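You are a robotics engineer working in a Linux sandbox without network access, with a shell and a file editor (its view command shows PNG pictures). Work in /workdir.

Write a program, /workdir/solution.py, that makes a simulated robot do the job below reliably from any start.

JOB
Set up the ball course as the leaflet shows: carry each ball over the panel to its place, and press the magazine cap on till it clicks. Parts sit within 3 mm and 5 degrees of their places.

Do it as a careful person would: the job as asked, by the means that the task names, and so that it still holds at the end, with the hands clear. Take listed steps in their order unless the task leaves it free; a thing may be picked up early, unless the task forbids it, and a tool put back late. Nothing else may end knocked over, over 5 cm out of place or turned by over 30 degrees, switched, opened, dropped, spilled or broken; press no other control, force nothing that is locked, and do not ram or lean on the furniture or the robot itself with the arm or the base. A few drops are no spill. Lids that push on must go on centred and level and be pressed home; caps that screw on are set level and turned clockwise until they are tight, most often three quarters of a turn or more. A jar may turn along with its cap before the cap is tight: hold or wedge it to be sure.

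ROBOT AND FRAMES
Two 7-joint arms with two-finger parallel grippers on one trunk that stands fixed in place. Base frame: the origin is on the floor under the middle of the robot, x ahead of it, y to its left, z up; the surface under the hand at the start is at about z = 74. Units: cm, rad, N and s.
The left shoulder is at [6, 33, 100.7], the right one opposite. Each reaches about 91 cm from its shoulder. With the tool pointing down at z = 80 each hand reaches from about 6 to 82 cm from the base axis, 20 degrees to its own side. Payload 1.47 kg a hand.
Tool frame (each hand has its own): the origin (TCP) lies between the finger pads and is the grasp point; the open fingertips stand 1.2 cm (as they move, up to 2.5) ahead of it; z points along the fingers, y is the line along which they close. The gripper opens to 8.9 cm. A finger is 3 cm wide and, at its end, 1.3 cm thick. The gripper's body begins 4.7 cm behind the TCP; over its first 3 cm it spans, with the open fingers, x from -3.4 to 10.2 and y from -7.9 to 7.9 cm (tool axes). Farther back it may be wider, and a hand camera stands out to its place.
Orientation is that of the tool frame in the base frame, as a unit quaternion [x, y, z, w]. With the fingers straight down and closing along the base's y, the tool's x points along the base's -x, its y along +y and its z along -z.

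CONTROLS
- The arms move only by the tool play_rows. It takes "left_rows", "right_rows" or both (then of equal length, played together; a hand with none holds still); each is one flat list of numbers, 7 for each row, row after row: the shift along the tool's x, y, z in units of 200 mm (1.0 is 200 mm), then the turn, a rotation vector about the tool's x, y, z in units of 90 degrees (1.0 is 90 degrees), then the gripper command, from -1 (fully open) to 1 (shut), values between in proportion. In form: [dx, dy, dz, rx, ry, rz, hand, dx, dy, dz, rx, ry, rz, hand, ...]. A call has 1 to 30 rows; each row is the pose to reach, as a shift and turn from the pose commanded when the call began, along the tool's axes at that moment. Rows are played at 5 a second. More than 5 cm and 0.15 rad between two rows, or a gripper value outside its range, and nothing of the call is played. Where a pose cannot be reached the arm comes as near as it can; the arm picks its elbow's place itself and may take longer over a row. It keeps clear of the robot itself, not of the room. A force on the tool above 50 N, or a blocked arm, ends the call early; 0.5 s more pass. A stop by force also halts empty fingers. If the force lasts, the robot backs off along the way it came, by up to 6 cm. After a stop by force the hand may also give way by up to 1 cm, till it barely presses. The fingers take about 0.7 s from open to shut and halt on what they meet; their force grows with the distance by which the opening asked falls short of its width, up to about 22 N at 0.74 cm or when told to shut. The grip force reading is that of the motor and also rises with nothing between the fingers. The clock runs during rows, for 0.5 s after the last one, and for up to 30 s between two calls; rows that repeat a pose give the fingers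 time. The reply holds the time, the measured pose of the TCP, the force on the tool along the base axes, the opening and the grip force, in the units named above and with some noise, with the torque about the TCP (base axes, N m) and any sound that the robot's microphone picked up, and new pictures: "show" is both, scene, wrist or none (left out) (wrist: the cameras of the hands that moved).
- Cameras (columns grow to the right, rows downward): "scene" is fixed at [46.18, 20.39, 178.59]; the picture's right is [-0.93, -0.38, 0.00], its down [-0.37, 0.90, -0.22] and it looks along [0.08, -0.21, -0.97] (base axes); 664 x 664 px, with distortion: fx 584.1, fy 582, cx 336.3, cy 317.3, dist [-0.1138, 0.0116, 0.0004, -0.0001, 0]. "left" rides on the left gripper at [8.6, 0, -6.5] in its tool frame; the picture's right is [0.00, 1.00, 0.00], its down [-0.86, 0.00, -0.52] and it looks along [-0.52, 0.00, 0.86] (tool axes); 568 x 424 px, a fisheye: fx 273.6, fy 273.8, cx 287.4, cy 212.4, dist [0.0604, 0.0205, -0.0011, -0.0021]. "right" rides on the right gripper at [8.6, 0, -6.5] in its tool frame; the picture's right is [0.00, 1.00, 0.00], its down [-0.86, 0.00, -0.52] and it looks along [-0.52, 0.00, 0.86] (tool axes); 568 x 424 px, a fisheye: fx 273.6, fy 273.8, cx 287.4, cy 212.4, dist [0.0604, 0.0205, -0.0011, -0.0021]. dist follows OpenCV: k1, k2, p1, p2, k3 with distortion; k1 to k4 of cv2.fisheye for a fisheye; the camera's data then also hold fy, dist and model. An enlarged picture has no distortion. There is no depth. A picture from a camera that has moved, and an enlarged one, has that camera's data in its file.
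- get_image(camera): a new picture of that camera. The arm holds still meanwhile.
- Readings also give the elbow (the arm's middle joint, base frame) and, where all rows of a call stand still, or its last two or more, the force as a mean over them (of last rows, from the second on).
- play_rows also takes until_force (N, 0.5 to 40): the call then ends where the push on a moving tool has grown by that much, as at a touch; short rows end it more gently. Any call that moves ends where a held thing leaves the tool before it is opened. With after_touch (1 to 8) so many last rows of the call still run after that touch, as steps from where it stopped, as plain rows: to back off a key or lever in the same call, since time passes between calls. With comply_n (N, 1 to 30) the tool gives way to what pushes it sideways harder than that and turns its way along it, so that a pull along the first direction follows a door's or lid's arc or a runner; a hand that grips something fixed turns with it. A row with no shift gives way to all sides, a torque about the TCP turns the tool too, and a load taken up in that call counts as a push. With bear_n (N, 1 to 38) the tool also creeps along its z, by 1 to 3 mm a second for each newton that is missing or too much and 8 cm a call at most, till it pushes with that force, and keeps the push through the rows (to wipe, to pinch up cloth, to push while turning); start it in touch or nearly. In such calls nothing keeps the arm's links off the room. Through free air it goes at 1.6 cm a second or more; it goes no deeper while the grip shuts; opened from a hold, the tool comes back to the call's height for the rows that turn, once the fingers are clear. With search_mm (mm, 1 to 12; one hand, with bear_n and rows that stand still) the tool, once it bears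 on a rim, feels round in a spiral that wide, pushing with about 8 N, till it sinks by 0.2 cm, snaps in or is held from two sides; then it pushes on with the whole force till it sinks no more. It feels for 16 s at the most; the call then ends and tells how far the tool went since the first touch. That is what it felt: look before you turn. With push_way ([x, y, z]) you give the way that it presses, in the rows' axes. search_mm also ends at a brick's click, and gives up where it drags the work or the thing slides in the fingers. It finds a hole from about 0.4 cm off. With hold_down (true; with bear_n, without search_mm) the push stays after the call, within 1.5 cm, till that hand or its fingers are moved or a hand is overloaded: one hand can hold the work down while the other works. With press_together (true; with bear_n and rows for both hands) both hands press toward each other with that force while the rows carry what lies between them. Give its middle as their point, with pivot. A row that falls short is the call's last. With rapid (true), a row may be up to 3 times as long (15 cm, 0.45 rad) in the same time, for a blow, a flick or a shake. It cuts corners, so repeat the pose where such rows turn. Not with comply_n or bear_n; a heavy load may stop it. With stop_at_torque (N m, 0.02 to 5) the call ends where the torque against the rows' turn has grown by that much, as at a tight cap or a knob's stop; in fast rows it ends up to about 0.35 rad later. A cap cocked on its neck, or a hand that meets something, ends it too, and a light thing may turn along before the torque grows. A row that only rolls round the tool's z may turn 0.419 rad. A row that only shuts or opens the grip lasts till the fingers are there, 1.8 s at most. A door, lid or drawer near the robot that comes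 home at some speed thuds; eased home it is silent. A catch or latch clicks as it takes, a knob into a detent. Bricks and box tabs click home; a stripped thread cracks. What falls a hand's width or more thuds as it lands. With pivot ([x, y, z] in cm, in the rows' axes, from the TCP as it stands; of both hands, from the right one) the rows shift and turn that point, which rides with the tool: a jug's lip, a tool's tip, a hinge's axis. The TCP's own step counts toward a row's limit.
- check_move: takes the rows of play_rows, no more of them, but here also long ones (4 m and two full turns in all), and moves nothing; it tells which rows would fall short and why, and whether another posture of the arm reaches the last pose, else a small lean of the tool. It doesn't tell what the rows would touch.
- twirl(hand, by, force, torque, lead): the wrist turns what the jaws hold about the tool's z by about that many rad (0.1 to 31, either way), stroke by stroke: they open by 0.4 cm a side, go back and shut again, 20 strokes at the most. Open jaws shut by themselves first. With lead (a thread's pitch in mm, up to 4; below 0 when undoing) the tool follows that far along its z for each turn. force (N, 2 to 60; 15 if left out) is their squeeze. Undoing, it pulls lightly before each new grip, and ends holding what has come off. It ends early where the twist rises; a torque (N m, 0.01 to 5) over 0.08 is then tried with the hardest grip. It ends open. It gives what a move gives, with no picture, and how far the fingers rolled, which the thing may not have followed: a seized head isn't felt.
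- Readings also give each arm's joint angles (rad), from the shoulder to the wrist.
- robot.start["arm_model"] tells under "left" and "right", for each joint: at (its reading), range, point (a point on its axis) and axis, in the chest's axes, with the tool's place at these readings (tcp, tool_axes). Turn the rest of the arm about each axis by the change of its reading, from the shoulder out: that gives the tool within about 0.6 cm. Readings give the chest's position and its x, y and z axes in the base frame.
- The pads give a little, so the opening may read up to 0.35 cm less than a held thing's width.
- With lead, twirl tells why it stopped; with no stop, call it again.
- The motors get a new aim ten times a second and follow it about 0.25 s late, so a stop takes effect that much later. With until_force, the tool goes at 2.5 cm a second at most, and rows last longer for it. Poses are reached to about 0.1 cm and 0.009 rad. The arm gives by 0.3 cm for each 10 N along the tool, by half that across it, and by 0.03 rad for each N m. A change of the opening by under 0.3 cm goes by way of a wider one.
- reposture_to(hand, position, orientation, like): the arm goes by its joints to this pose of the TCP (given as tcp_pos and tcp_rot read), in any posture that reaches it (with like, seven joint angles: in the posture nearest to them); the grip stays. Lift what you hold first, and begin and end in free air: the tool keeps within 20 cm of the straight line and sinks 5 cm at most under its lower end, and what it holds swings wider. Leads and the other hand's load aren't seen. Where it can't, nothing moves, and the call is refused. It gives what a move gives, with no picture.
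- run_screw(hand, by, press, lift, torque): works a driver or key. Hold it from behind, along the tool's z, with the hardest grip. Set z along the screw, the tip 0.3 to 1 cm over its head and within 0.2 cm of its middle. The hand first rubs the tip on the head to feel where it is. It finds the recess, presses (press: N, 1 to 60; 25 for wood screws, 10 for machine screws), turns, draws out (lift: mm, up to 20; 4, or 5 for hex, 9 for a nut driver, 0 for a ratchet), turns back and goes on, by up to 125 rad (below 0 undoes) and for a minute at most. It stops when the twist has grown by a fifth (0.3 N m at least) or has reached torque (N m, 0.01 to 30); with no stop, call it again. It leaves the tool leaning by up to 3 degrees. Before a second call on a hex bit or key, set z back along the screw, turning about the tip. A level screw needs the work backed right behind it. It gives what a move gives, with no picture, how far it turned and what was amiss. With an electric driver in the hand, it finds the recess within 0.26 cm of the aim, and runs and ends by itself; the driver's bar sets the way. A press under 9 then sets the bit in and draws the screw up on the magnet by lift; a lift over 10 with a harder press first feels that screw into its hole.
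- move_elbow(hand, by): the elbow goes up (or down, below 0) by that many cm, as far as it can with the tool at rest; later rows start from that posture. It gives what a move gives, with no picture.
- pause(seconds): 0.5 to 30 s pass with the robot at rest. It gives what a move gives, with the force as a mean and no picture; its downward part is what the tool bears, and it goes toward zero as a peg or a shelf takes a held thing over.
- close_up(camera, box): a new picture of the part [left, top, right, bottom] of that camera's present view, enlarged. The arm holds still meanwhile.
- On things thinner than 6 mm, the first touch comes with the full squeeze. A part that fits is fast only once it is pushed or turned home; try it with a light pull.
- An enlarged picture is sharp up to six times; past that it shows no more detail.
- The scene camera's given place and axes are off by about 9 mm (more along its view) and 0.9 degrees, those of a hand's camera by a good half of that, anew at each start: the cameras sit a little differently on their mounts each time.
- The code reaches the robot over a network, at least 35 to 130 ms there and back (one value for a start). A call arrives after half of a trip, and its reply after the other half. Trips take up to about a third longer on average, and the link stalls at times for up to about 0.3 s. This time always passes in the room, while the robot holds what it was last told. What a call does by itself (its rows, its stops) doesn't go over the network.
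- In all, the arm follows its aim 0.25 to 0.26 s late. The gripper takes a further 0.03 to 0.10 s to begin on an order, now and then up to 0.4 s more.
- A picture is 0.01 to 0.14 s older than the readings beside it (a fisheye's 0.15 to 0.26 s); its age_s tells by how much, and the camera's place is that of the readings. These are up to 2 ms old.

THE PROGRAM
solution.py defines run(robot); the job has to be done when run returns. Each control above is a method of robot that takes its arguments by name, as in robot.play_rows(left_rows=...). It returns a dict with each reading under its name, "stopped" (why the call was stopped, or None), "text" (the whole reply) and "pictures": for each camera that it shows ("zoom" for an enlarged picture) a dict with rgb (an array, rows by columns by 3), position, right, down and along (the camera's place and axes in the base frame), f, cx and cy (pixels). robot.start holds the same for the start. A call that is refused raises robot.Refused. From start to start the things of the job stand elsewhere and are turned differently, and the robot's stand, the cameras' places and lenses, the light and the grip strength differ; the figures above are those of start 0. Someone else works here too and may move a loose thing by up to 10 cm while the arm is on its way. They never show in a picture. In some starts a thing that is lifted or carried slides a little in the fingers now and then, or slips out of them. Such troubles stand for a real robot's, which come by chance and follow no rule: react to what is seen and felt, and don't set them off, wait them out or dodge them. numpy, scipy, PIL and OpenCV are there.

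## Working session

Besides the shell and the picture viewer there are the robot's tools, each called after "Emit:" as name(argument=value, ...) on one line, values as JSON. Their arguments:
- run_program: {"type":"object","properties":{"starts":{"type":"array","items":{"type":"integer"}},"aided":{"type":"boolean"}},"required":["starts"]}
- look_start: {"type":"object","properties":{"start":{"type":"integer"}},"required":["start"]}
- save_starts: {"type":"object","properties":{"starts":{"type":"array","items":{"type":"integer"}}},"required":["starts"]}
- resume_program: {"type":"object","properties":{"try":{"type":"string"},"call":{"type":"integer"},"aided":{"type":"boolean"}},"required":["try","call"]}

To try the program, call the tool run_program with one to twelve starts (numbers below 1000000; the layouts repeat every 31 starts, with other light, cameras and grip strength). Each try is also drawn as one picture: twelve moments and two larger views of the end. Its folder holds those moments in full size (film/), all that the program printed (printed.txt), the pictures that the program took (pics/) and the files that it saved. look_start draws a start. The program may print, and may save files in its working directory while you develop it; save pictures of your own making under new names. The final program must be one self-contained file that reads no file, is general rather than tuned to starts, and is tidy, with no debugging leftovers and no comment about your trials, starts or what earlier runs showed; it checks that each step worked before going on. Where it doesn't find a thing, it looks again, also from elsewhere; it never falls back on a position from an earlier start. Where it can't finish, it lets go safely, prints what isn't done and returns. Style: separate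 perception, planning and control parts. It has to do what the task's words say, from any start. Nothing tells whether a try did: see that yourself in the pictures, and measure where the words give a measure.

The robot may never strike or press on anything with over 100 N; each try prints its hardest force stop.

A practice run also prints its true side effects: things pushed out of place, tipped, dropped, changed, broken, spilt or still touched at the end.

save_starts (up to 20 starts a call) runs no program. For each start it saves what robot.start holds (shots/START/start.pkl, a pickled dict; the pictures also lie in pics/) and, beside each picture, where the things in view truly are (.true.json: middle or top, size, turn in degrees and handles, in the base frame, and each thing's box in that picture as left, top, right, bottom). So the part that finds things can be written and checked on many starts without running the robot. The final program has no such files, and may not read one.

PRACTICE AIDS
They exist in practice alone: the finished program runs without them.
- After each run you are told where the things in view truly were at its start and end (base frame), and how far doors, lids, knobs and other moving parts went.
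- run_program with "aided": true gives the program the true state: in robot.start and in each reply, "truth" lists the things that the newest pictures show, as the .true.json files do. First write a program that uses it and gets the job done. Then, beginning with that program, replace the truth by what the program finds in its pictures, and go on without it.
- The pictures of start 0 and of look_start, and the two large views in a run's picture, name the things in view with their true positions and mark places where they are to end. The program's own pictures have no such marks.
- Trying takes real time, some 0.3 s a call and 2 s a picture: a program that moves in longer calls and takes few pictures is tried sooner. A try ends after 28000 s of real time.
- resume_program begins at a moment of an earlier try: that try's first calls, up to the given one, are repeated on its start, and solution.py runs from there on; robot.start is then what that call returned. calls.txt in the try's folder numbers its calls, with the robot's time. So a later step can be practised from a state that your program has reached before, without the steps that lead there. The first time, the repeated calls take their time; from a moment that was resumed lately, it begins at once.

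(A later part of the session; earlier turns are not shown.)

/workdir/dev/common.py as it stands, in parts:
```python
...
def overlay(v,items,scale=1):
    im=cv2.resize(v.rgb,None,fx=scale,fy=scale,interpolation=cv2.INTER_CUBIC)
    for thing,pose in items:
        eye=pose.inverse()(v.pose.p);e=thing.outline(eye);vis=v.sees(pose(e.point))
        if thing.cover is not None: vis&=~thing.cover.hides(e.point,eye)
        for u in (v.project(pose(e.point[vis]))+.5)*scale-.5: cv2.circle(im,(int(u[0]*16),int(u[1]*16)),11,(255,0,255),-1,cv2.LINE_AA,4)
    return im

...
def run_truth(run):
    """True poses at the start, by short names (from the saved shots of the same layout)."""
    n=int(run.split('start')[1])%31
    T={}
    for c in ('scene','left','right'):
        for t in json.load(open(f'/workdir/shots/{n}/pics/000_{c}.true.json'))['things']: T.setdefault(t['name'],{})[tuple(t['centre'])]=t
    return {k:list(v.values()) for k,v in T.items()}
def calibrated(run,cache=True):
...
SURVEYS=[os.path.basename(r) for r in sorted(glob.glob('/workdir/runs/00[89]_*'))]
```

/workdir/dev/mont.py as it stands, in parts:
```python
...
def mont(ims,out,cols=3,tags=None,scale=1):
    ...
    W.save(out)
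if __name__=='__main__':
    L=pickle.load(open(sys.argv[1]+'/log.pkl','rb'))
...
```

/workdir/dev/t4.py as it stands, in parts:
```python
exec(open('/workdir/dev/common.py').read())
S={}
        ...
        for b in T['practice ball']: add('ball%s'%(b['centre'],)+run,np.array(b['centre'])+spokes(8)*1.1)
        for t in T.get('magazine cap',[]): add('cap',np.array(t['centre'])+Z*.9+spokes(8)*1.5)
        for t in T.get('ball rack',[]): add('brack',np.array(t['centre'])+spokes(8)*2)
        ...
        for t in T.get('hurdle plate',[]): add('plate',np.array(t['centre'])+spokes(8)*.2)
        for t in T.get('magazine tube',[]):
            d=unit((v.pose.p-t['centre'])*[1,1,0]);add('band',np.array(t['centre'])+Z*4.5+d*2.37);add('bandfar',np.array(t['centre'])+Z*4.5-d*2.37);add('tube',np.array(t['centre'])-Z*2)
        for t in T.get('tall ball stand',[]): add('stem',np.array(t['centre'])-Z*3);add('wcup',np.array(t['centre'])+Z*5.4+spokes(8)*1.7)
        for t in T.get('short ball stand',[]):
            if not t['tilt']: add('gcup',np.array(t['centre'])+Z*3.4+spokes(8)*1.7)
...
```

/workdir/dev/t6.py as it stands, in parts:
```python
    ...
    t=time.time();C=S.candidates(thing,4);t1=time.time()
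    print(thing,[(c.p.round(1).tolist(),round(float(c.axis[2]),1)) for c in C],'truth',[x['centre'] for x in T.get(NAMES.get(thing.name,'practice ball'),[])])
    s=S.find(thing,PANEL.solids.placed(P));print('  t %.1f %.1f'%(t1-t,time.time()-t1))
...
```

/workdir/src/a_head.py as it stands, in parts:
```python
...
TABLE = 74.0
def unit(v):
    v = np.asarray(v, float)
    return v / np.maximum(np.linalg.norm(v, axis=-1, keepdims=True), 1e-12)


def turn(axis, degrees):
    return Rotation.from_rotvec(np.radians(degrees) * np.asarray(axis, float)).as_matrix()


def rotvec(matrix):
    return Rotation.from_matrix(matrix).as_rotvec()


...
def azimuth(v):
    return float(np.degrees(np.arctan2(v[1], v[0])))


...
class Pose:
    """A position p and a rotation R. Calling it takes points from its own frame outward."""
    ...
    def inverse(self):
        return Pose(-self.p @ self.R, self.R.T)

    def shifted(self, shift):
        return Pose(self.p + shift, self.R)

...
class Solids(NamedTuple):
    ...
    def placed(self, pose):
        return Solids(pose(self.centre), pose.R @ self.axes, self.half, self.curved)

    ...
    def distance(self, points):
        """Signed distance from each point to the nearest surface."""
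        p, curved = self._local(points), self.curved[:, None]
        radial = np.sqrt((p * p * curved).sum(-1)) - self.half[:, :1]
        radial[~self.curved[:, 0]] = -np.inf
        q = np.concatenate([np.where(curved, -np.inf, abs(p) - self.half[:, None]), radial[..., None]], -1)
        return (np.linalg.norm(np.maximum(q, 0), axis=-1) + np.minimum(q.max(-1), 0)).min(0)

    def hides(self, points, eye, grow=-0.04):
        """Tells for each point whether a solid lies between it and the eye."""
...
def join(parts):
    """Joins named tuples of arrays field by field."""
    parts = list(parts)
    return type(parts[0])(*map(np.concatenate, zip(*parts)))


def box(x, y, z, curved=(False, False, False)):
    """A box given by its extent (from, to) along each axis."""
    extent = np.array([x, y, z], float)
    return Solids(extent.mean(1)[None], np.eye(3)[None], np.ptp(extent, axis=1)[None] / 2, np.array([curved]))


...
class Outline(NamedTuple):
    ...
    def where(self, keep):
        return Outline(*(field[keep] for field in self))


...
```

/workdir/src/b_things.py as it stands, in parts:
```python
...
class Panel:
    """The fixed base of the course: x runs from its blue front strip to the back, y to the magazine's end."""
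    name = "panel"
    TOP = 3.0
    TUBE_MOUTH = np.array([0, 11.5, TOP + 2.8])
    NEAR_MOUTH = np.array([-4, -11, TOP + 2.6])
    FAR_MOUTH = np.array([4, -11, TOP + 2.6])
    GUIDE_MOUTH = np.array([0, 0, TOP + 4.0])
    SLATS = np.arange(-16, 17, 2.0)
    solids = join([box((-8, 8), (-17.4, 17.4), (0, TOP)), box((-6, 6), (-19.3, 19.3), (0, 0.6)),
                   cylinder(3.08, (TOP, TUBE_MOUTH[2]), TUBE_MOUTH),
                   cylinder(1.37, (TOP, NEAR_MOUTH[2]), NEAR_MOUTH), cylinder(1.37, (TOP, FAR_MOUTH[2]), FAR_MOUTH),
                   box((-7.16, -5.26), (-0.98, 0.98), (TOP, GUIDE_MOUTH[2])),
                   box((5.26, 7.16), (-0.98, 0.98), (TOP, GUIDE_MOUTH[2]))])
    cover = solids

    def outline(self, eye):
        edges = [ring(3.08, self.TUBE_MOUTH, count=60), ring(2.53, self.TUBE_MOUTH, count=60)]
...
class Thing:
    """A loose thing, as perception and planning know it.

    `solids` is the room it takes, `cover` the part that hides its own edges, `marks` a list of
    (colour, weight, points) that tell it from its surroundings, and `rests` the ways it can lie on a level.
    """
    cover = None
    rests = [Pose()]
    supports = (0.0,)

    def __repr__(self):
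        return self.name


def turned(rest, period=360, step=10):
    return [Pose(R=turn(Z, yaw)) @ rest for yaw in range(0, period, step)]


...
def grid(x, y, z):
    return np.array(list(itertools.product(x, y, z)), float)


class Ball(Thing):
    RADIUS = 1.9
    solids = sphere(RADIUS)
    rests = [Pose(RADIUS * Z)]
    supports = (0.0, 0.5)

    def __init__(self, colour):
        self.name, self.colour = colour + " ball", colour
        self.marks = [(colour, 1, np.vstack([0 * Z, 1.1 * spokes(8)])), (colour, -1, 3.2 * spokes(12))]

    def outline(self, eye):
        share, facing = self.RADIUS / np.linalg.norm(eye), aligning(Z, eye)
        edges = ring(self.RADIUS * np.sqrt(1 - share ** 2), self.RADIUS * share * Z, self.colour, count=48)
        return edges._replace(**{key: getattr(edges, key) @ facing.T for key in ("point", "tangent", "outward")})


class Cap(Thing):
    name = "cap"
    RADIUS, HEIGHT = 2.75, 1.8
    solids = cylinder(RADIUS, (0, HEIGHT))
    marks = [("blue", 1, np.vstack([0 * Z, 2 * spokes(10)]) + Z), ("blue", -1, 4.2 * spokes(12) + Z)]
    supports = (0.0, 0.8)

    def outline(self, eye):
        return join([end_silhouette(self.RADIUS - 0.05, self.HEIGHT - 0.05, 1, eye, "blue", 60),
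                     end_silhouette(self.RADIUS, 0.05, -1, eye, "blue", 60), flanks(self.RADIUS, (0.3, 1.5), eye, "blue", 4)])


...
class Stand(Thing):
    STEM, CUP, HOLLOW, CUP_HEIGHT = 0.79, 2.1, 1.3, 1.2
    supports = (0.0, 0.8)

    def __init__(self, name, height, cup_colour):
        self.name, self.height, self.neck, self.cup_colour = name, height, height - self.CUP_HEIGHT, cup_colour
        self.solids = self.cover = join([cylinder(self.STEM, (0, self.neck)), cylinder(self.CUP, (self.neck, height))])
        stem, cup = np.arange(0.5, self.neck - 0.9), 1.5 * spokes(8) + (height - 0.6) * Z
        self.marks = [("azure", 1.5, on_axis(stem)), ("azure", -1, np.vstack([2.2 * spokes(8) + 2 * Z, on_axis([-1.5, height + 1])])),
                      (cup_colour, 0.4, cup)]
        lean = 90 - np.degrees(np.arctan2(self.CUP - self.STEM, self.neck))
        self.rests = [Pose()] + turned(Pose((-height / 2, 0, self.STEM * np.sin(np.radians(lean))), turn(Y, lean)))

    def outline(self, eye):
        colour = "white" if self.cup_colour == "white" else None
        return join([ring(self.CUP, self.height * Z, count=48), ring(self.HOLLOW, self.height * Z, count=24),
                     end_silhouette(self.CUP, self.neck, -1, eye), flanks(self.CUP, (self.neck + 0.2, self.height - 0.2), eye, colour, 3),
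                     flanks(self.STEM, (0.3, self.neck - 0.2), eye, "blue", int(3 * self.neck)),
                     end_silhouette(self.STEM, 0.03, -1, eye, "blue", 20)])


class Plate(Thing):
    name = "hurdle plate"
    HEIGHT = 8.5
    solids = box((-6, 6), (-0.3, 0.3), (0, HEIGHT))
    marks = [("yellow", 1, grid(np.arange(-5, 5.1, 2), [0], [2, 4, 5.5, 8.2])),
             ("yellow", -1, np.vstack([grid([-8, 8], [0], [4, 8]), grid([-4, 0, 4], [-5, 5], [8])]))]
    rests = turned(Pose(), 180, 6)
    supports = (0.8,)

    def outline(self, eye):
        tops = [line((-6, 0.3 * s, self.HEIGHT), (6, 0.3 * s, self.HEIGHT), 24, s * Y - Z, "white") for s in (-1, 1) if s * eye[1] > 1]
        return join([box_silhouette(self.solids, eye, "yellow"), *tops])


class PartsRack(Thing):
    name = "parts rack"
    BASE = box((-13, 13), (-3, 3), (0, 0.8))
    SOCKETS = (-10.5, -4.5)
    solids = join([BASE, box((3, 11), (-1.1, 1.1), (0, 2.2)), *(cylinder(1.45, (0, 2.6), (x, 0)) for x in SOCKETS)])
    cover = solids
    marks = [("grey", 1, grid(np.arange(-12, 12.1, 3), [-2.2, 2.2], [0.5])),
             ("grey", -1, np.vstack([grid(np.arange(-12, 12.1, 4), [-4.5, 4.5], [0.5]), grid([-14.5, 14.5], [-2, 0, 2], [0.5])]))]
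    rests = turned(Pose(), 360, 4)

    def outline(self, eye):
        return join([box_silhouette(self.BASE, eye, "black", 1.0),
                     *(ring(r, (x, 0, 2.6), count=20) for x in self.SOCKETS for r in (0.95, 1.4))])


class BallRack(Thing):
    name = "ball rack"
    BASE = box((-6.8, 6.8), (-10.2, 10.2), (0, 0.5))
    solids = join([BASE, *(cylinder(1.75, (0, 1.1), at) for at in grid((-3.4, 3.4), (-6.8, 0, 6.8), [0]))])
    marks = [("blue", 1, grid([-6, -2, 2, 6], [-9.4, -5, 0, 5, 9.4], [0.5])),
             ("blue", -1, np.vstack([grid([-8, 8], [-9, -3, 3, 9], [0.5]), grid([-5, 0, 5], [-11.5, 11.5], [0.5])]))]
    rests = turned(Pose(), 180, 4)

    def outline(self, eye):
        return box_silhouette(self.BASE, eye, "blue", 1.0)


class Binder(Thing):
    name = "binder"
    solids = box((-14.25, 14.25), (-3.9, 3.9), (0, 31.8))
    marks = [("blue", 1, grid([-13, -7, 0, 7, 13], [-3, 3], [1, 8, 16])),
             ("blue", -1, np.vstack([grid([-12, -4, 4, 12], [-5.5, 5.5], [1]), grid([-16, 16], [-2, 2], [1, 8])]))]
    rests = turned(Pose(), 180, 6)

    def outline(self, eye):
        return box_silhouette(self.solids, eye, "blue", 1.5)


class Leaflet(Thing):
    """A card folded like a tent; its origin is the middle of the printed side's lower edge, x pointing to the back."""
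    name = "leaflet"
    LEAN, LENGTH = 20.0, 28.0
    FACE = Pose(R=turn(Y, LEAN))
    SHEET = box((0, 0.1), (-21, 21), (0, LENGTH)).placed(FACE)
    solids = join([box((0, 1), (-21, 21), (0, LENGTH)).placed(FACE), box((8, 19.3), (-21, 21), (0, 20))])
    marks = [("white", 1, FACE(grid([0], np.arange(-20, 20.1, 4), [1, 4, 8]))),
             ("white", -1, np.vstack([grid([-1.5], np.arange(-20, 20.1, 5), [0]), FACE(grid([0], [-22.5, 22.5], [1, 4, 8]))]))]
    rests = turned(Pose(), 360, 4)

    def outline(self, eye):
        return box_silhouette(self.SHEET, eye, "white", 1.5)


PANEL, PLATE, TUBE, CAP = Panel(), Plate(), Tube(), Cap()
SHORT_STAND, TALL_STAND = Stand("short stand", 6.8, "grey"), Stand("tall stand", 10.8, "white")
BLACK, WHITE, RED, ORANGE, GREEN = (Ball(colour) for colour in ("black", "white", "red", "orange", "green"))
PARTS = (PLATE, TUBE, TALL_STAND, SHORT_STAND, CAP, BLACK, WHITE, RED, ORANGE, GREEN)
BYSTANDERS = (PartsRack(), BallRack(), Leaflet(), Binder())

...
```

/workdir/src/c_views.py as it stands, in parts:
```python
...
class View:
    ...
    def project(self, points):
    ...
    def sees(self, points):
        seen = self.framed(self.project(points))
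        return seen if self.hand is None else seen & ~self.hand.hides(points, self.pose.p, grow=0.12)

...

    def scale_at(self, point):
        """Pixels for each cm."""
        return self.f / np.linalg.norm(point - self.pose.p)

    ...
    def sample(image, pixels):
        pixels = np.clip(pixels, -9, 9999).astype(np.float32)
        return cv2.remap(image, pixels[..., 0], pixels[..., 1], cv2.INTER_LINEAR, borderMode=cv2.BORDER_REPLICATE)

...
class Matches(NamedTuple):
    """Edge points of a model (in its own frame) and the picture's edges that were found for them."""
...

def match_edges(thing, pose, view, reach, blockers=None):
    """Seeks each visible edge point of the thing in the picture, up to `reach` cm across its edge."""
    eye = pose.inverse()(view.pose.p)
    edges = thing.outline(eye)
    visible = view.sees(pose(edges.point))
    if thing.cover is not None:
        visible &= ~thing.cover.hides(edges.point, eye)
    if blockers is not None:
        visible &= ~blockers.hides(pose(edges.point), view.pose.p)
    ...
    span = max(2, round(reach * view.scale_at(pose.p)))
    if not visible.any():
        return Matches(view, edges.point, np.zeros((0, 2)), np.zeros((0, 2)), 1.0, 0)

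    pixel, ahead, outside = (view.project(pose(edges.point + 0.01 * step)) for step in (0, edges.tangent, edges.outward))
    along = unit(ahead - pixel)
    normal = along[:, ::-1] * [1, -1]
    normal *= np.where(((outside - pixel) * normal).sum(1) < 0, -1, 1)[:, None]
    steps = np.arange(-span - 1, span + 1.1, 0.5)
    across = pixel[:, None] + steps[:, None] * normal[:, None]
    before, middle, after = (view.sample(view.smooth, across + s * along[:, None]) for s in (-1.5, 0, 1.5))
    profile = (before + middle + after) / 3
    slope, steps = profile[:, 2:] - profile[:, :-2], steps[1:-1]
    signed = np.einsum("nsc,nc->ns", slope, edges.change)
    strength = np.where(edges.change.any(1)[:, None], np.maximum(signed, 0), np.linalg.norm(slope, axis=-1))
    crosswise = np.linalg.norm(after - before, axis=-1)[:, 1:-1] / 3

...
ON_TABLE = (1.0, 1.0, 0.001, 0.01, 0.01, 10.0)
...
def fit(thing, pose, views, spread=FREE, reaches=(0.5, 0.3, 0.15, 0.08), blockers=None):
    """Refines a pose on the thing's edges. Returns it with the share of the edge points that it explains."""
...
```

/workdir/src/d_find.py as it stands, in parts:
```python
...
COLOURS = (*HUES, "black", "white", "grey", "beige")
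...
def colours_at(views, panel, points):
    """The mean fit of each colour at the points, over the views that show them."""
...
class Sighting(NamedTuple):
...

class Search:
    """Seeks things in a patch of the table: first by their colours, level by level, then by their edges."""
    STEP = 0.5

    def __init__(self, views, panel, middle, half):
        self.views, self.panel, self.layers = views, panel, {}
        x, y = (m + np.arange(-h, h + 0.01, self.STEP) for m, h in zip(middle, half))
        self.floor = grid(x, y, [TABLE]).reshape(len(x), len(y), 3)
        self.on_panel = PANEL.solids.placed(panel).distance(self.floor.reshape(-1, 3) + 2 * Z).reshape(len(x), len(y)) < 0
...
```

View /workdir/v/a.png

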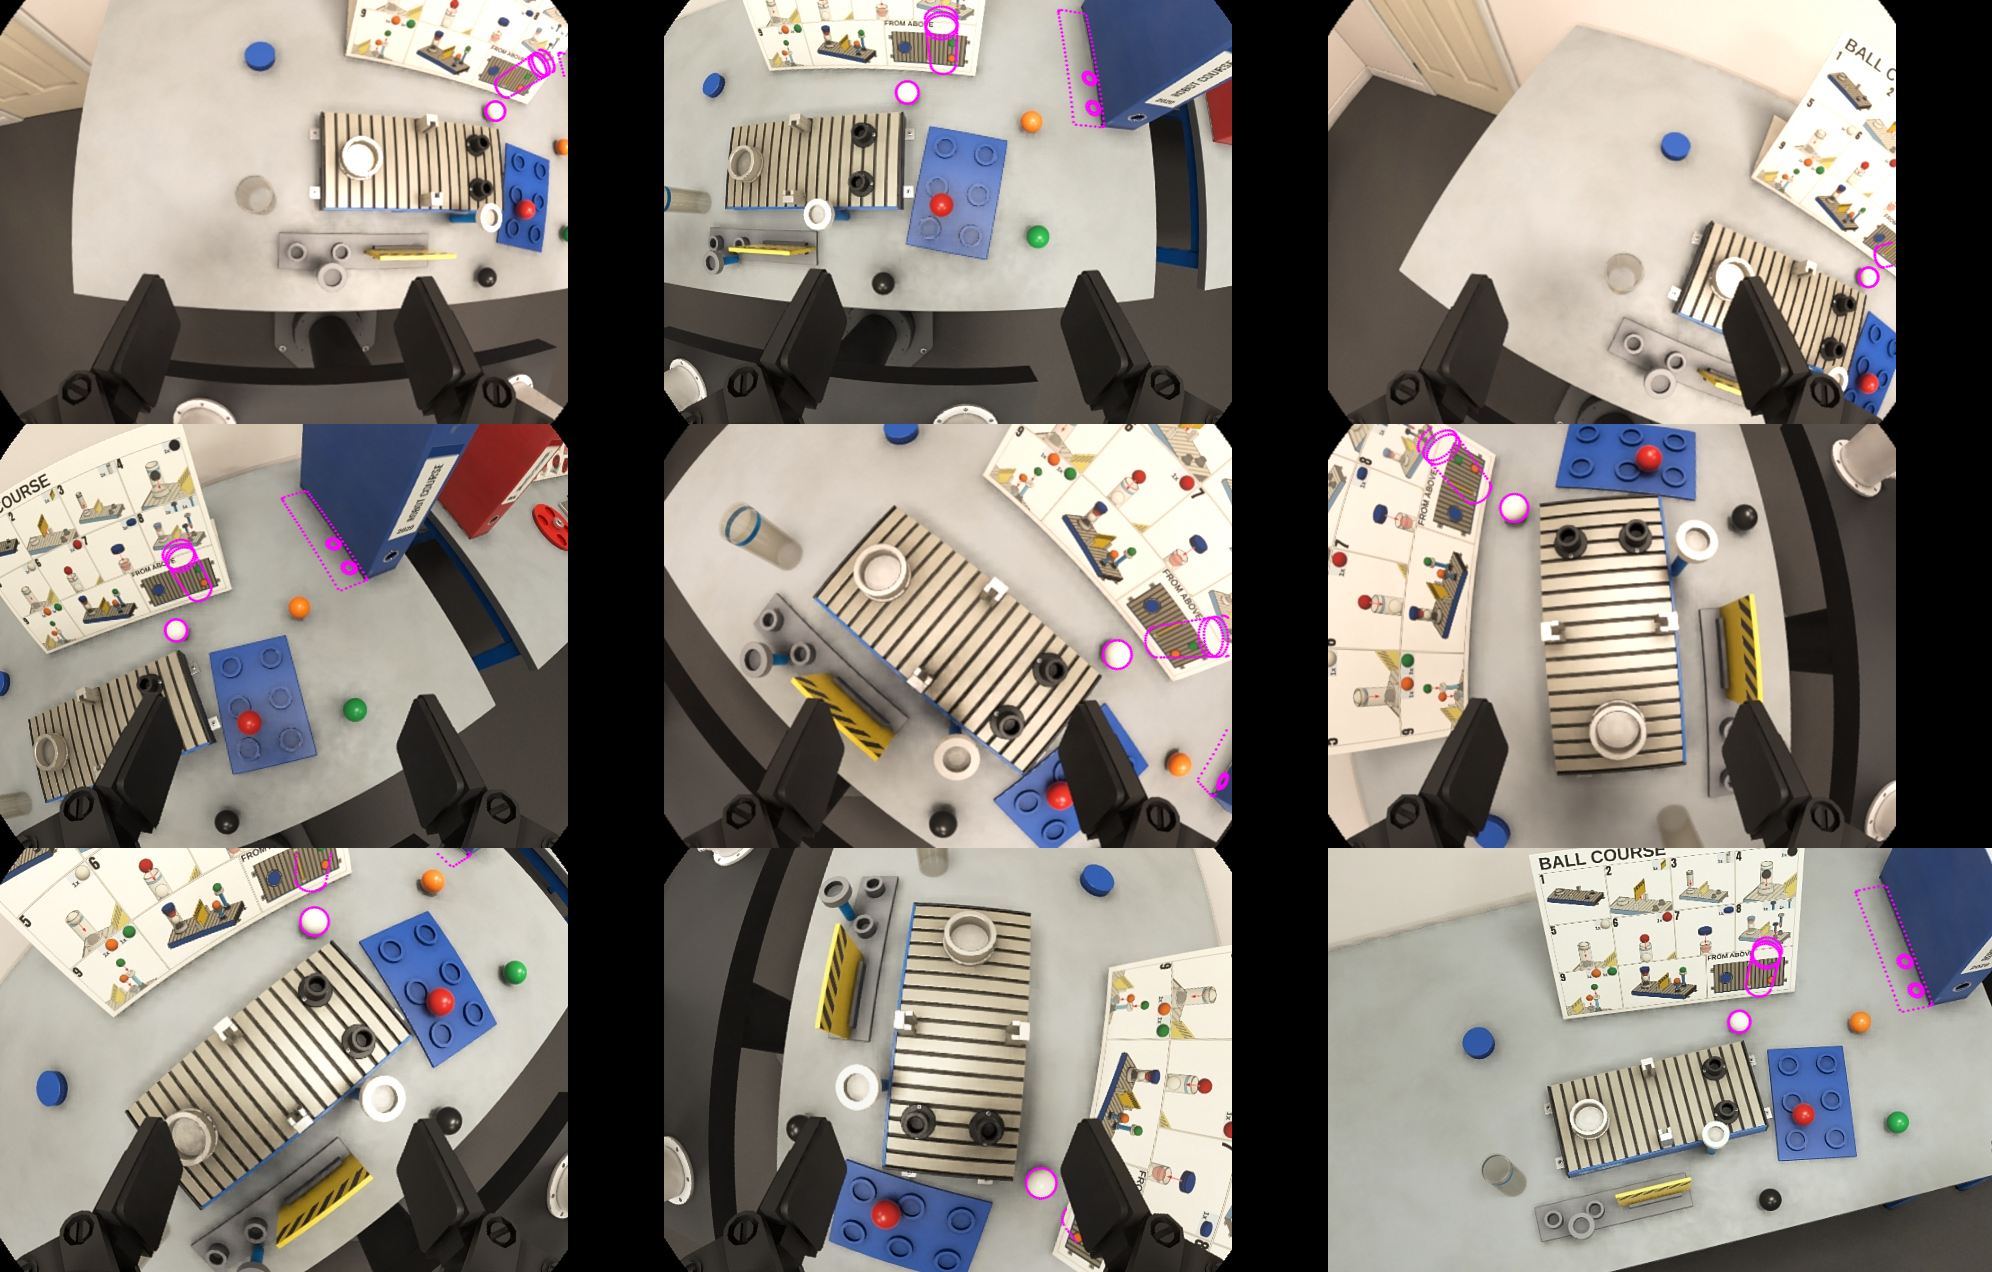

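```bash
cd /workdir && python3 - <<'EOF'
s=open('src/c_views.py').read()
old=s[s.index('def match_edges'):s.index('    steps = np.arange(-span - 1')]
new='''def visible_edges(thing, pose, view, blockers=None):
    """The thing's edge points that the view shows, with their pixels and the edges' normals there."""
    eye = pose.inverse()(view.pose.p)
    edges = thing.outline(eye)
    edges = edges.where(view.sees(pose(edges.point)))
    if thing.cover is not None:
        edges = edges.where(~thing.cover.hides(edges.point, eye))
    if blockers is not None:
        edges = edges.where(~blockers.hides(pose(edges.point), view.pose.p))
    pixel, ahead, outside = (view.project(pose(edges.point + 0.01 * step)) for step in (0, edges.tangent, edges.outward))
    normal = unit(ahead - pixel)[:, ::-1] * [1, -1]
    return edges, pixel, normal * np.where(((outside - pixel) * normal).sum(1) < 0, -1, 1)[:, None]


def slide_to_edges(thing, pose, views, blockers, slack, axes=(X, Y)):
    """The pose, shifted along two axes by up to `slack` cm to where the pictures' edges lie best on the thing's."""
    steps = np.arange(-slack, slack + 0.01, 0.22)
    shifts = np.array(list(itertools.product(steps, steps))) @ np.array(axes)
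    votes = -1e-6 * np.linalg.norm(shifts, axis=1)
    for view in views:
        edges, pixel, normal = visible_edges(thing, pose, view, blockers)
        if len(pixel):
            few = slice(None, None, 1 + len(pixel) // 70)
            pixels = view.project(pose(edges.point[few])[:, None] + shifts)
            du, dv = (view.sample(slope, pixels) for slope in view.slopes(0.14 * view.scale_at(pose.p)))
            nu, nv, change = normal[few, 0, None, None], normal[few, 1, None, None], edges.change[few, None]
            across, along = nu * du + nv * dv, nu * dv - nv * du
            strength = np.where(change.any(-1), (across * change).sum(-1) - abs((along * change).sum(-1)),
                                np.linalg.norm(across, axis=-1) - np.linalg.norm(along, axis=-1))
            votes = votes + np.tanh(np.maximum(strength, 0) / 5).sum(0)
    return pose.shifted(shifts[votes.argmax()])


def match_edges(thing, pose, view, reach, blockers=None):
    """Seeks each visible edge point of the thing in the picture, up to `reach` cm across its edge."""
    edges, pixel, normal = visible_edges(thing, pose, view, blockers)
    if not len(pixel):
        return Matches(view, edges.point, pixel, normal, 1.0, 0)
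    span, along = max(2, round(reach * view.scale_at(pose.p))), normal[:, ::-1] * [1, -1]
'''
s=s.replace(old,new)
s=s.replace('''    def scale_at(self, point):''','''    def slopes(self, blur):
        """The picture's change along its rows and its columns, over about that many pixels."""
        blur = max(1, round(blur))
        if blur not in self.cache:
            soft = cv2.GaussianBlur(self.smooth, (0, 0), 0.8 * blur)
            self.cache[blur] = [cv2.Sobel(soft, -1, *order, scale=blur / 8) for order in ((1, 0), (0, 1))]
        return self.cache[blur]

    def scale_at(self, point):''')
open('src/c_views.py','w').write(s)

s=open('src/b_things.py').read()
s=s.replace("    supports = (0.0,)\n","").replace("    supports = (0.0, 0.5)\n","").replace("    supports = (0.0, 0.8)\n","").replace("    supports = (0.8,)\n","")
s=s.replace("SOCKETS = (-10.5, -4.5)","SOCKETS = (-10.0, -3.5)")
s=s.replace("BYSTANDERS = (PartsRack(), BallRack(), Leaflet(), Binder())","PARTS_RACK, BALL_RACK, LEAFLET, BINDER = PartsRack(), BallRack(), Leaflet(), Binder()")
s=s.replace("    SLATS = np","    BASE = box((-8, 8), (-17.4, 17.4), (0, TOP))\n    SLATS = np").replace("solids = join([box((-8, 8), (-17.4, 17.4), (0, TOP)), box(","solids = join([BASE, box(")
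s=s.replace("LEAN, LENGTH = 20.0, 28.0","LEAN, LENGTH = 27.0, 29.7")
open('src/b_things.py','w').write(s)

s=open('src/d_find.py').read()
s=s[:s.index('class Search:')]+'''class Table:
    """Where everything was last seen. A thing in a hand, or one that is lost, has no entry."""

    def __init__(self, panel):
        self.panel, self.poses = panel, {PANEL: panel}

    def solids(self, without=()):
        return join(thing.solids.placed(pose) for thing, pose in self.poses.items() if thing not in without)

    def levels(self, point):
        """The heights above the table at which a thing may rest there: two of them near a rack's edge."""
        for carrier in (PANEL, PARTS_RACK, BALL_RACK):
            if carrier in self.poses:
                half = carrier.BASE.half[0]
                outside = (abs(self.poses[carrier].inverse()(point)) - half)[:2].max()
                if outside < 1.0:
                    return [2 * half[2]] + [0.0] * int(outside > -1.0)
        return [0.0]

    def crowded(self, thing, pose):
        """Tells whether the thing would stick deep in another one."""
        return self.solids(without=[thing]).distance(pose(thing.solids.centre)).min() < -0.1

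    def examine(self, thing, pose, views, slack=0.0, spread=ON_TABLE):
        """Fits the thing near a pose, and tells how well its edges and colours show there."""
        blockers = self.solids(without=[thing, TUBE])
        if slack:
            pose = slide_to_edges(thing, pose, views, blockers, slack)
        pose, edges = fit(thing, pose, views, spread, thing.reaches, blockers)
        colours = sum(weight * colours_at(views, self.panel, pose(points))[:, COLOURS.index(colour)].mean()
                      for colour, weight, points in thing.marks)
        return Sighting(pose, float(edges), float(colours))


class Search:
    """Seeks things in a patch of the table: first by their colours, level by level, then by their edges."""
    STEP = 0.5

    def __init__(self, table, views, middle, half):
        self.table, self.views, self.layers = table, views, {}
        x, y = (m + np.arange(-h, h + 0.01, self.STEP) for m, h in zip(middle, half))
        self.floor = grid(x, y, [TABLE]).reshape(len(x), len(y), 3)
        self.on_panel = PANEL.BASE.placed(table.panel).distance(self.floor.reshape(-1, 3) + Z).reshape(len(x), len(y)) < 0

    def layer(self, height):
        level = round(max(height, 0) / self.STEP)
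        if level not in self.layers:
            colours = colours_at(self.views, self.table.panel, self.floor + level * self.STEP * Z)
            self.layers[level] = np.ascontiguousarray(np.moveaxis(colours, -1, 0))
        return self.layers[level]

    def colour_score(self, thing, rest):
        total, (rows, columns) = np.zeros(self.floor.shape[:2], np.float32), self.floor.shape[:2]
        for colour, weight, points in thing.marks:
            for x, y, z in rest(points):
                i, j = round(x / self.STEP), round(y / self.STEP)
                source = self.layer(z)[COLOURS.index(colour), max(i, 0):max(rows + i, 0), max(j, 0):max(columns + j, 0)]
                total[max(-i, 0):, max(-j, 0):][:source.shape[0], :source.shape[1]] += weight / len(points) * source
        return total

    def peaks(self, thing, rests, count):
        """The few places, apart from each other, where the colours speak most for the thing in one of these rests."""
        scores = np.array([np.where(self.on_panel, self.colour_score(thing, rest.shifted(Panel.TOP * Z)), self.colour_score(thing, rest))
                           for rest in rests])
        best, found = scores.max(0), []
        tops = np.argwhere((best >= cv2.dilate(best, np.ones((9, 9)))) & (best > max(0.1, 0.3 * best.max())))
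        for i, j in sorted(tops, key=lambda at: -best[tuple(at)]):
            pose = rests[scores[:, i, j].argmax()].shifted(self.floor[i, j])
            poses = [pose.shifted(level * Z) for level in self.table.levels(pose.p)]
            if len(found) < count and not self.table.crowded(thing, poses[0]):
                found += poses
        return found

    def find(self, thing, hints=()):
        """The best sighting of the thing, or None."""
        best = None
        for poses in [hints] + [self.peaks(thing, rests, 4) for rests in thing.rests]:
            for pose in poses:
                sighting = self.table.examine(thing, pose, self.views, slack=2.4)
                if best is None or sighting.score > best.score:
                    best = sighting
                if best.score > 0.6 and len(self.table.levels(pose.p)) == 1:
                    return best
        return best
'''
open('src/d_find.py','w').write(s)
s=open('src/b_things.py').read()
s=s.replace("    rests = [Pose()]\n","    rests = [[Pose()]]\n    reaches = (0.4, 0.25, 0.15, 0.1)\n").replace("rests = [Pose(RADIUS * Z)]","rests = [[Pose(RADIUS * Z)]]")
s=s.replace("self.rests = [Pose()] + turned(Pose((-height / 2, 0, self.STEM * np.sin(np.radians(lean))), turn(Y, lean)))","self.rests = [[Pose()], turned(Pose((-height / 2, 0, self.STEM * np.sin(np.radians(lean))), turn(Y, lean)))]")
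s=s.replace("rests = turned(Pose(), 180, 6)\n\n    def outline(self, eye):\n        tops","rests = [turned(Pose(0.8 * Z), 180, 6)]\n\n    def outline(self, eye):\n        tops")
import re
s=re.sub(r"rests = (turned\(Pose\(\), \d+, \d+\))",r"rests = [\1]\n    reaches = (1.0, 0.6, 0.3, 0.15)",s)
open('src/b_things.py','w').write(s)
EOF
cat > dev/t5.py <<'EOF'
exec(open('/workdir/dev/common.py').read())
NAMES={'hurdle plate':'hurdle plate','tube':'magazine tube','tall stand':'tall ball stand','short stand':'short ball stand','cap':'magazine cap','parts rack':'parts rack','ball rack':'ball rack','binder':'ring binder','leaflet':'leaflet'}
def err(thing,pose,T):
    c=pose((thing.solids.centre[0] if not isinstance(thing,Stand) else Z*thing.height/2))
    L=T.get(NAMES.get(thing.name,'practice ball'),[])
    if isinstance(thing,(PartsRack,BallRack,Leaflet,Binder)): return min([np.linalg.norm((c-t['centre'])[:2]) for t in L],default=-1)
    return min([np.linalg.norm(c-t['centre']) for t in L],default=-1)
if __name__=='__main__':
  for run in SURVEYS[int(sys.argv[1]):int(sys.argv[2])]:
    P,V=calibrated(run);T=run_truth(run);t=time.time()
    W=[v for v in V[3:] if 'zoom' not in v.tag];tab=Table(P)
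    S=Search(tab,W,P.p[:2]+[8,-8],(42,62));out=[]
    for thing in (LEAFLET,BINDER,BALL_RACK,PLATE,PARTS_RACK)+PARTS[1:]:
        hints=[tab.poses[PLATE]@Pose((7*s,0,-.8),turn(Z,90+90*s)) for s in(-1,1)] if thing is PARTS_RACK else []
        s=S.find(thing,hints)
        if not s: out.append(f'{thing.name}: NONE');continue
        e=err(thing,s.pose,T)
        out.append('%s %d/%d%s'%(thing.name[:4],s.edges*100,s.colours*100,' E%.2f'%e if e>.2 and thing is not LEAFLET else ''))
        tab.poses[thing]=s.pose
    print(run[9:],'%.0fs'%(time.time()-t),'|'.join(out),(tab.poses[LEAFLET].p-P.p)[:2],round(azimuth(tab.poses[LEAFLET].R[:,0])),(tab.poses[BINDER].p-P.p)[:2])
    if len(sys.argv)>3:
        print(rotvec(fit(LEAFLET,tab.poses[LEAFLET],W,(1,1,.01,.01,10,5),(2,1,.5,.3,.2))[0].R)*57.3)
  mont([overlay(v,list(tab.poses.items())[1:],1.5) for v in W[:4]],'v/a.png',2)
EOF
python3 dev/t5.py 0 3 1
```

```text
31 19s leaf 77/71|bind 23/17|ball 73/99|hurd 83/94|part 73/59|tube 63/62|tall 85/86|shor 26/143 E1.61|cap 91/100|blac 99/80|whit 94/94|red  61/99 E0.22|oran 99/97|gree 100/99 [24.53 -0.66] 3 [ 19.8  -62.56]
[0.02 0.1  2.61]
36 18s leaf 78/65|bind 89/43|ball 75/93|hurd 78/82|part 75/38|tube 66/52|tall 79/61|shor 81/71|cap 90/99|blac 94/79|whit 86/92|red  90/94|oran 75/90 E0.25|gree 90/97 [18.72 -8.61] -6 [ 22.33 -57.29]
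[-0.01  0.09 -6.32]
44 17s leaf 73/64|bind 23/33|ball 73/93|hurd 80/91|part 78/44|tube 64/96|tall 79/90|shor 90/66|cap 83/98|blac 97/83|whit 77/85|red  80/99|oran 97/98|gree 92/97 [17.87  7.36] -4 [ 23.84 -61.38]
[-0.02  0.51 -3.87]
```

```bash
cd /workdir && python3 - <<'EOF'
s=open('src/c_views.py').read()
s=s.replace('''    """The pose, shifted along two axes by up to `slack` cm to where the pictures' edges lie best on the thing's."""''','''    """Shifts the pose along two axes, by up to `slack` cm, till the pictures' edges lie best on the thing's.

    Returns how strong they are there, and the pose.
    """''')
s=s.replace("    votes = -1e-6 * np.linalg.norm(shifts, axis=1)\n","    votes, voters = -1e-6 * np.linalg.norm(shifts, axis=1), 20\n")
s=s.replace("            votes = votes + np.tanh(np.maximum(strength, 0) / 5).sum(0)\n    return pose.shifted(shifts[votes.argmax()])","            votes, voters = votes + np.tanh(np.maximum(strength, 0) / 5).sum(0), voters + len(strength)\n    return votes.max() / voters, pose.shifted(shifts[votes.argmax()])")
open('src/c_views.py','w').write(s)
s=open('src/d_find.py').read()
a=s.index("    def examine(self")
b=s.index("        pose, edges = fit(")
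s=s[:a]+'''    def examine(self, thing, guesses, views, slack=0.0, spread=ON_TABLE):
        """Fits the thing near the best of some poses, and tells how well its edges and colours show there."""
        blockers = self.solids(without=[thing, TUBE])
        _, pose = max((slide_to_edges(thing, pose, views, blockers, slack) for pose in guesses), key=lambda trial: trial[0])
'''+s[b:]
a=s.index("    def peaks(self")
s=s[:a]+'''    def guesses(self, thing, rests):
        """For a few places where the colours speak for the thing, the poses among these rests that suit them best."""
        scores = np.array([self.colour_score(thing, rest) * ~self.on_panel for rest in rests])
        if thing in PARTS and self.on_panel.any():
            scores += [self.colour_score(thing, rest.shifted(Panel.TOP * Z)) * self.on_panel for rest in rests]
        best, places = scores.max(0), []
        tops = np.argwhere((best >= cv2.dilate(best, np.ones((9, 9)))) & (best > max(0.1, 0.3 * best.max())))
        for i, j in sorted(tops, key=lambda at: -best[tuple(at)])[:30]:
            window = np.s_[max(i - 4, 0):i + 5, max(j - 4, 0):j + 5]
            nearby, floor = scores[(..., *window)].reshape(len(rests), -1), self.floor[window].reshape(-1, 3)
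            poses = [rests[k].shifted(floor[nearby[k].argmax()]) for k in np.argsort(-nearby.max(1))[:thing.trials]]
            poses = [pose.shifted(level * Z) for pose in poses for level in self.table.levels(pose.p)]
            if len(places) < 4 and not all(self.table.crowded(thing, pose) for pose in poses):
                places.append(poses)
        return places

    def find(self, thing, hints=()):
        """The best sighting of the thing, or None. Hints are poses to try first."""
        best = None
        places = itertools.chain([hints] if hints else [], (poses for rests in thing.rests for poses in self.guesses(thing, rests)))
        for poses in places:
            sighting = self.table.examine(thing, poses, self.views, slack=2.4 if len(poses) < 6 else 1.5)
            if best is None or sighting.score > best.score:
                best = sighting
            if best.edges > 0.6 and best.colours > 0.35:
                break
        return best
'''
open('src/d_find.py','w').write(s)
s=open('src/b_things.py').read()
s=s.replace("    reaches = (0.4, 0.25, 0.15, 0.1)\n","    reaches = (0.4, 0.25, 0.15, 0.1)\n    trials = 3\n")
s=s.replace("    STEM, CUP, HOLLOW, CUP_HEIGHT = 0.79, 2.1, 1.3, 1.2\n","    STEM, CUP, HOLLOW, CUP_HEIGHT = 0.79, 2.1, 1.3, 1.2\n    trials = 12\n")
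s=s.replace('''[("blue", 1, grid([-13, -7, 0, 7, 13], [-3, 3], [1, 8, 16])),
             ("blue", -1, np.vstack([grid([-12, -4, 4, 12], [-5.5, 5.5], [1]), grid([-16, 16], [-2, 2], [1, 8])]))]''','''[("blue", 1, grid([-13.5, -7, 0, 7, 13.5], [-3.3, 3.3], [0.5, 4, 10])),
             ("blue", -0.7, grid([-12, -4, 4, 12], [-5, 5], [0])), ("blue", -0.3, grid([-15.5, 15.5], [-2, 2], [0, 4]))]''')
open('src/b_things.py','w').write(s)
EOF
(python3 dev/t5.py 0 8 > /tmp/a.txt &  python3 dev/t5.py 8 15 > /tmp/b.txt; wait); cat /tmp/a.txt /tmp/b.txt
```

```text
31 14s leaf 77/71|bind 87/44|ball 73/99|hurd 83/94|part 73/59|tube 63/62|tall 85/86|shor 70/142|cap 91/100|blac 99/80|whit 94/94|red  61/99 E0.22|oran 99/97|gree 100/99 [24.53 -0.66] 3 [ 22.34 -57.31]
36 10s leaf 78/65|bind 90/45|ball 75/93|hurd 78/82|part 75/38|tube 66/50|tall 79/61|shor 81/71|cap 90/99|blac 94/79|whit 86/92|red  90/94|oran 75/90 E0.25|gree 90/97 [18.72 -8.61] -6 [ 22.33 -57.29]
44 9s leaf 73/64|bind 88/44|ball 73/93|hurd 80/91|part 78/44|tube 64/96|tall 79/90|shor 90/66|cap 83/98|blac 97/83|whit 77/85|red  80/99|oran 97/98|gree 92/97 [17.87  7.36] -4 [ 22.27 -57.29]
48 12s leaf 72/71|bind 84/42|ball 67/96|hurd 71/99|part 65/56|tube 74/90|tall 84/91|shor 76/76|cap 82/100|blac 88/85|whit 74/86|red  42/98|oran 97/96|gree 87/98 [20.11 -5.2 ] 2 [ 22.36 -57.37]
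62 16s leaf 77/71|bind 84/42|ball 75/98|hurd 83/84|part 69/56|tube 65/57|tall 79/85|shor 66/134|cap 84/100|blac 68/80|whit 86/94|red  55/99 E0.21|oran 99/96|gree 82/98 [24.53 -0.62] 3 [ 22.27 -57.31]
63 10s leaf 72/66|bind 84/45|ball 70/90|hurd 82/71|part 75/52|tube 80/100|tall 81/108|shor 79/98|cap 94/93 E0.22|blac 83/79|whit 88/83|red  52/97|oran 95/92|gree 78/96 [23.78 -5.1 ] 1 [ 22.25 -57.3 ]
64 9s leaf 75/67|bind 72/44|ball 73/88|hurd 74/75|part 73/45|tube 63/82|tall 85/108|shor 88/84|cap 88/100|blac 95/81|whit 80/73|red  99/99|oran 94/93|gree 79/97 [21.87 11.75] 4 [ 22.19 -57.4 ]
65 9s leaf 74/71|bind 75/31 E0.35|ball 67/94|hurd 78/92|part 72/50|tube 72/96|tall 84/95|shor 82/48|cap 90/99 E0.21|blac 92/80|whit 86/82|red  55/98|oran 96/88|gree 83/97 [ 21.05 -13.79] 8 [ 22.27 -57.25]
66 9s leaf 71/68|bind 84/42|ball 64/93|hurd 74/86|part 72/40|tube 68/89|tall 85/80|shor 84/74|cap 88/94|blac 76/85|whit 94/85|red  87/98|oran 75/98|gree 89/99 [22.44  1.07] 7 [ 22.28 -57.26]
67 9s leaf 79/67|bind 84/41|ball 76/97|hurd 78/85|part 67/45|tube 61/46|tall 77/69|shor 82/70|cap 92/100|blac 75/76|whit 90/92|red  96/96|oran 73/92 E0.23|gree 87/99 [18.65 -8.61] -6 [ 22.29 -57.28]
68 11s leaf 67/60|bind 53/30|ball 50/81|hurd 70/87|part 64/49|tube 62/64|tall 77/102|shor 71/82|cap 65/87|blac 73/74|whit 88/78|red  59/97|oran 73/74|gree 64/79 [20.37 11.46] -2 [ 22.32 -57.35]
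69 11s leaf 69/64|bind 82/46|ball 71/93|hurd 78/91|part 70/41 E0.42|tube 66/73|tall 80/96|shor 83/53|cap 67/96|blac 82/89|whit 85/70|red  78/98|oran 62/97|gree 94/97 [21.62  0.09] -3 [ 22.45 -57.38]
70 13s leaf 74/68|bind 78/43|ball 60/93|hurd 75/98|part 67/50|tube 73/78|tall 82/92|shor 71/43|cap 70/100|blac 77/83|whit 89/89|red  97/98|oran 76/99|gree 75/99 [20.29  2.53] 0 [ 22.32 -57.38]
71 12s leaf 73/66|bind 83/38|ball 69/97|hurd 72/95|part 69/54|tube 65/65|tall 79/98|shor 76/113|cap 91/89|blac 76/80 E0.20|whit 76/97|red  88/98|oran 96/96|gree 72/99 E0.23 [18.82 10.74] 0 [ 22.29 -57.39]
72 10s leaf 72/68|bind 83/44|ball 72/95|hurd 75/97|part 75/45|tube 78/97|tall 82/80|shor 85/57|cap 89/100|blac 96/84|whit 88/87|red  97/99|oran 67/98 E0.24|gree 92/96 [13.64 -0.93] 0 [ 22.26 -57.38]
```

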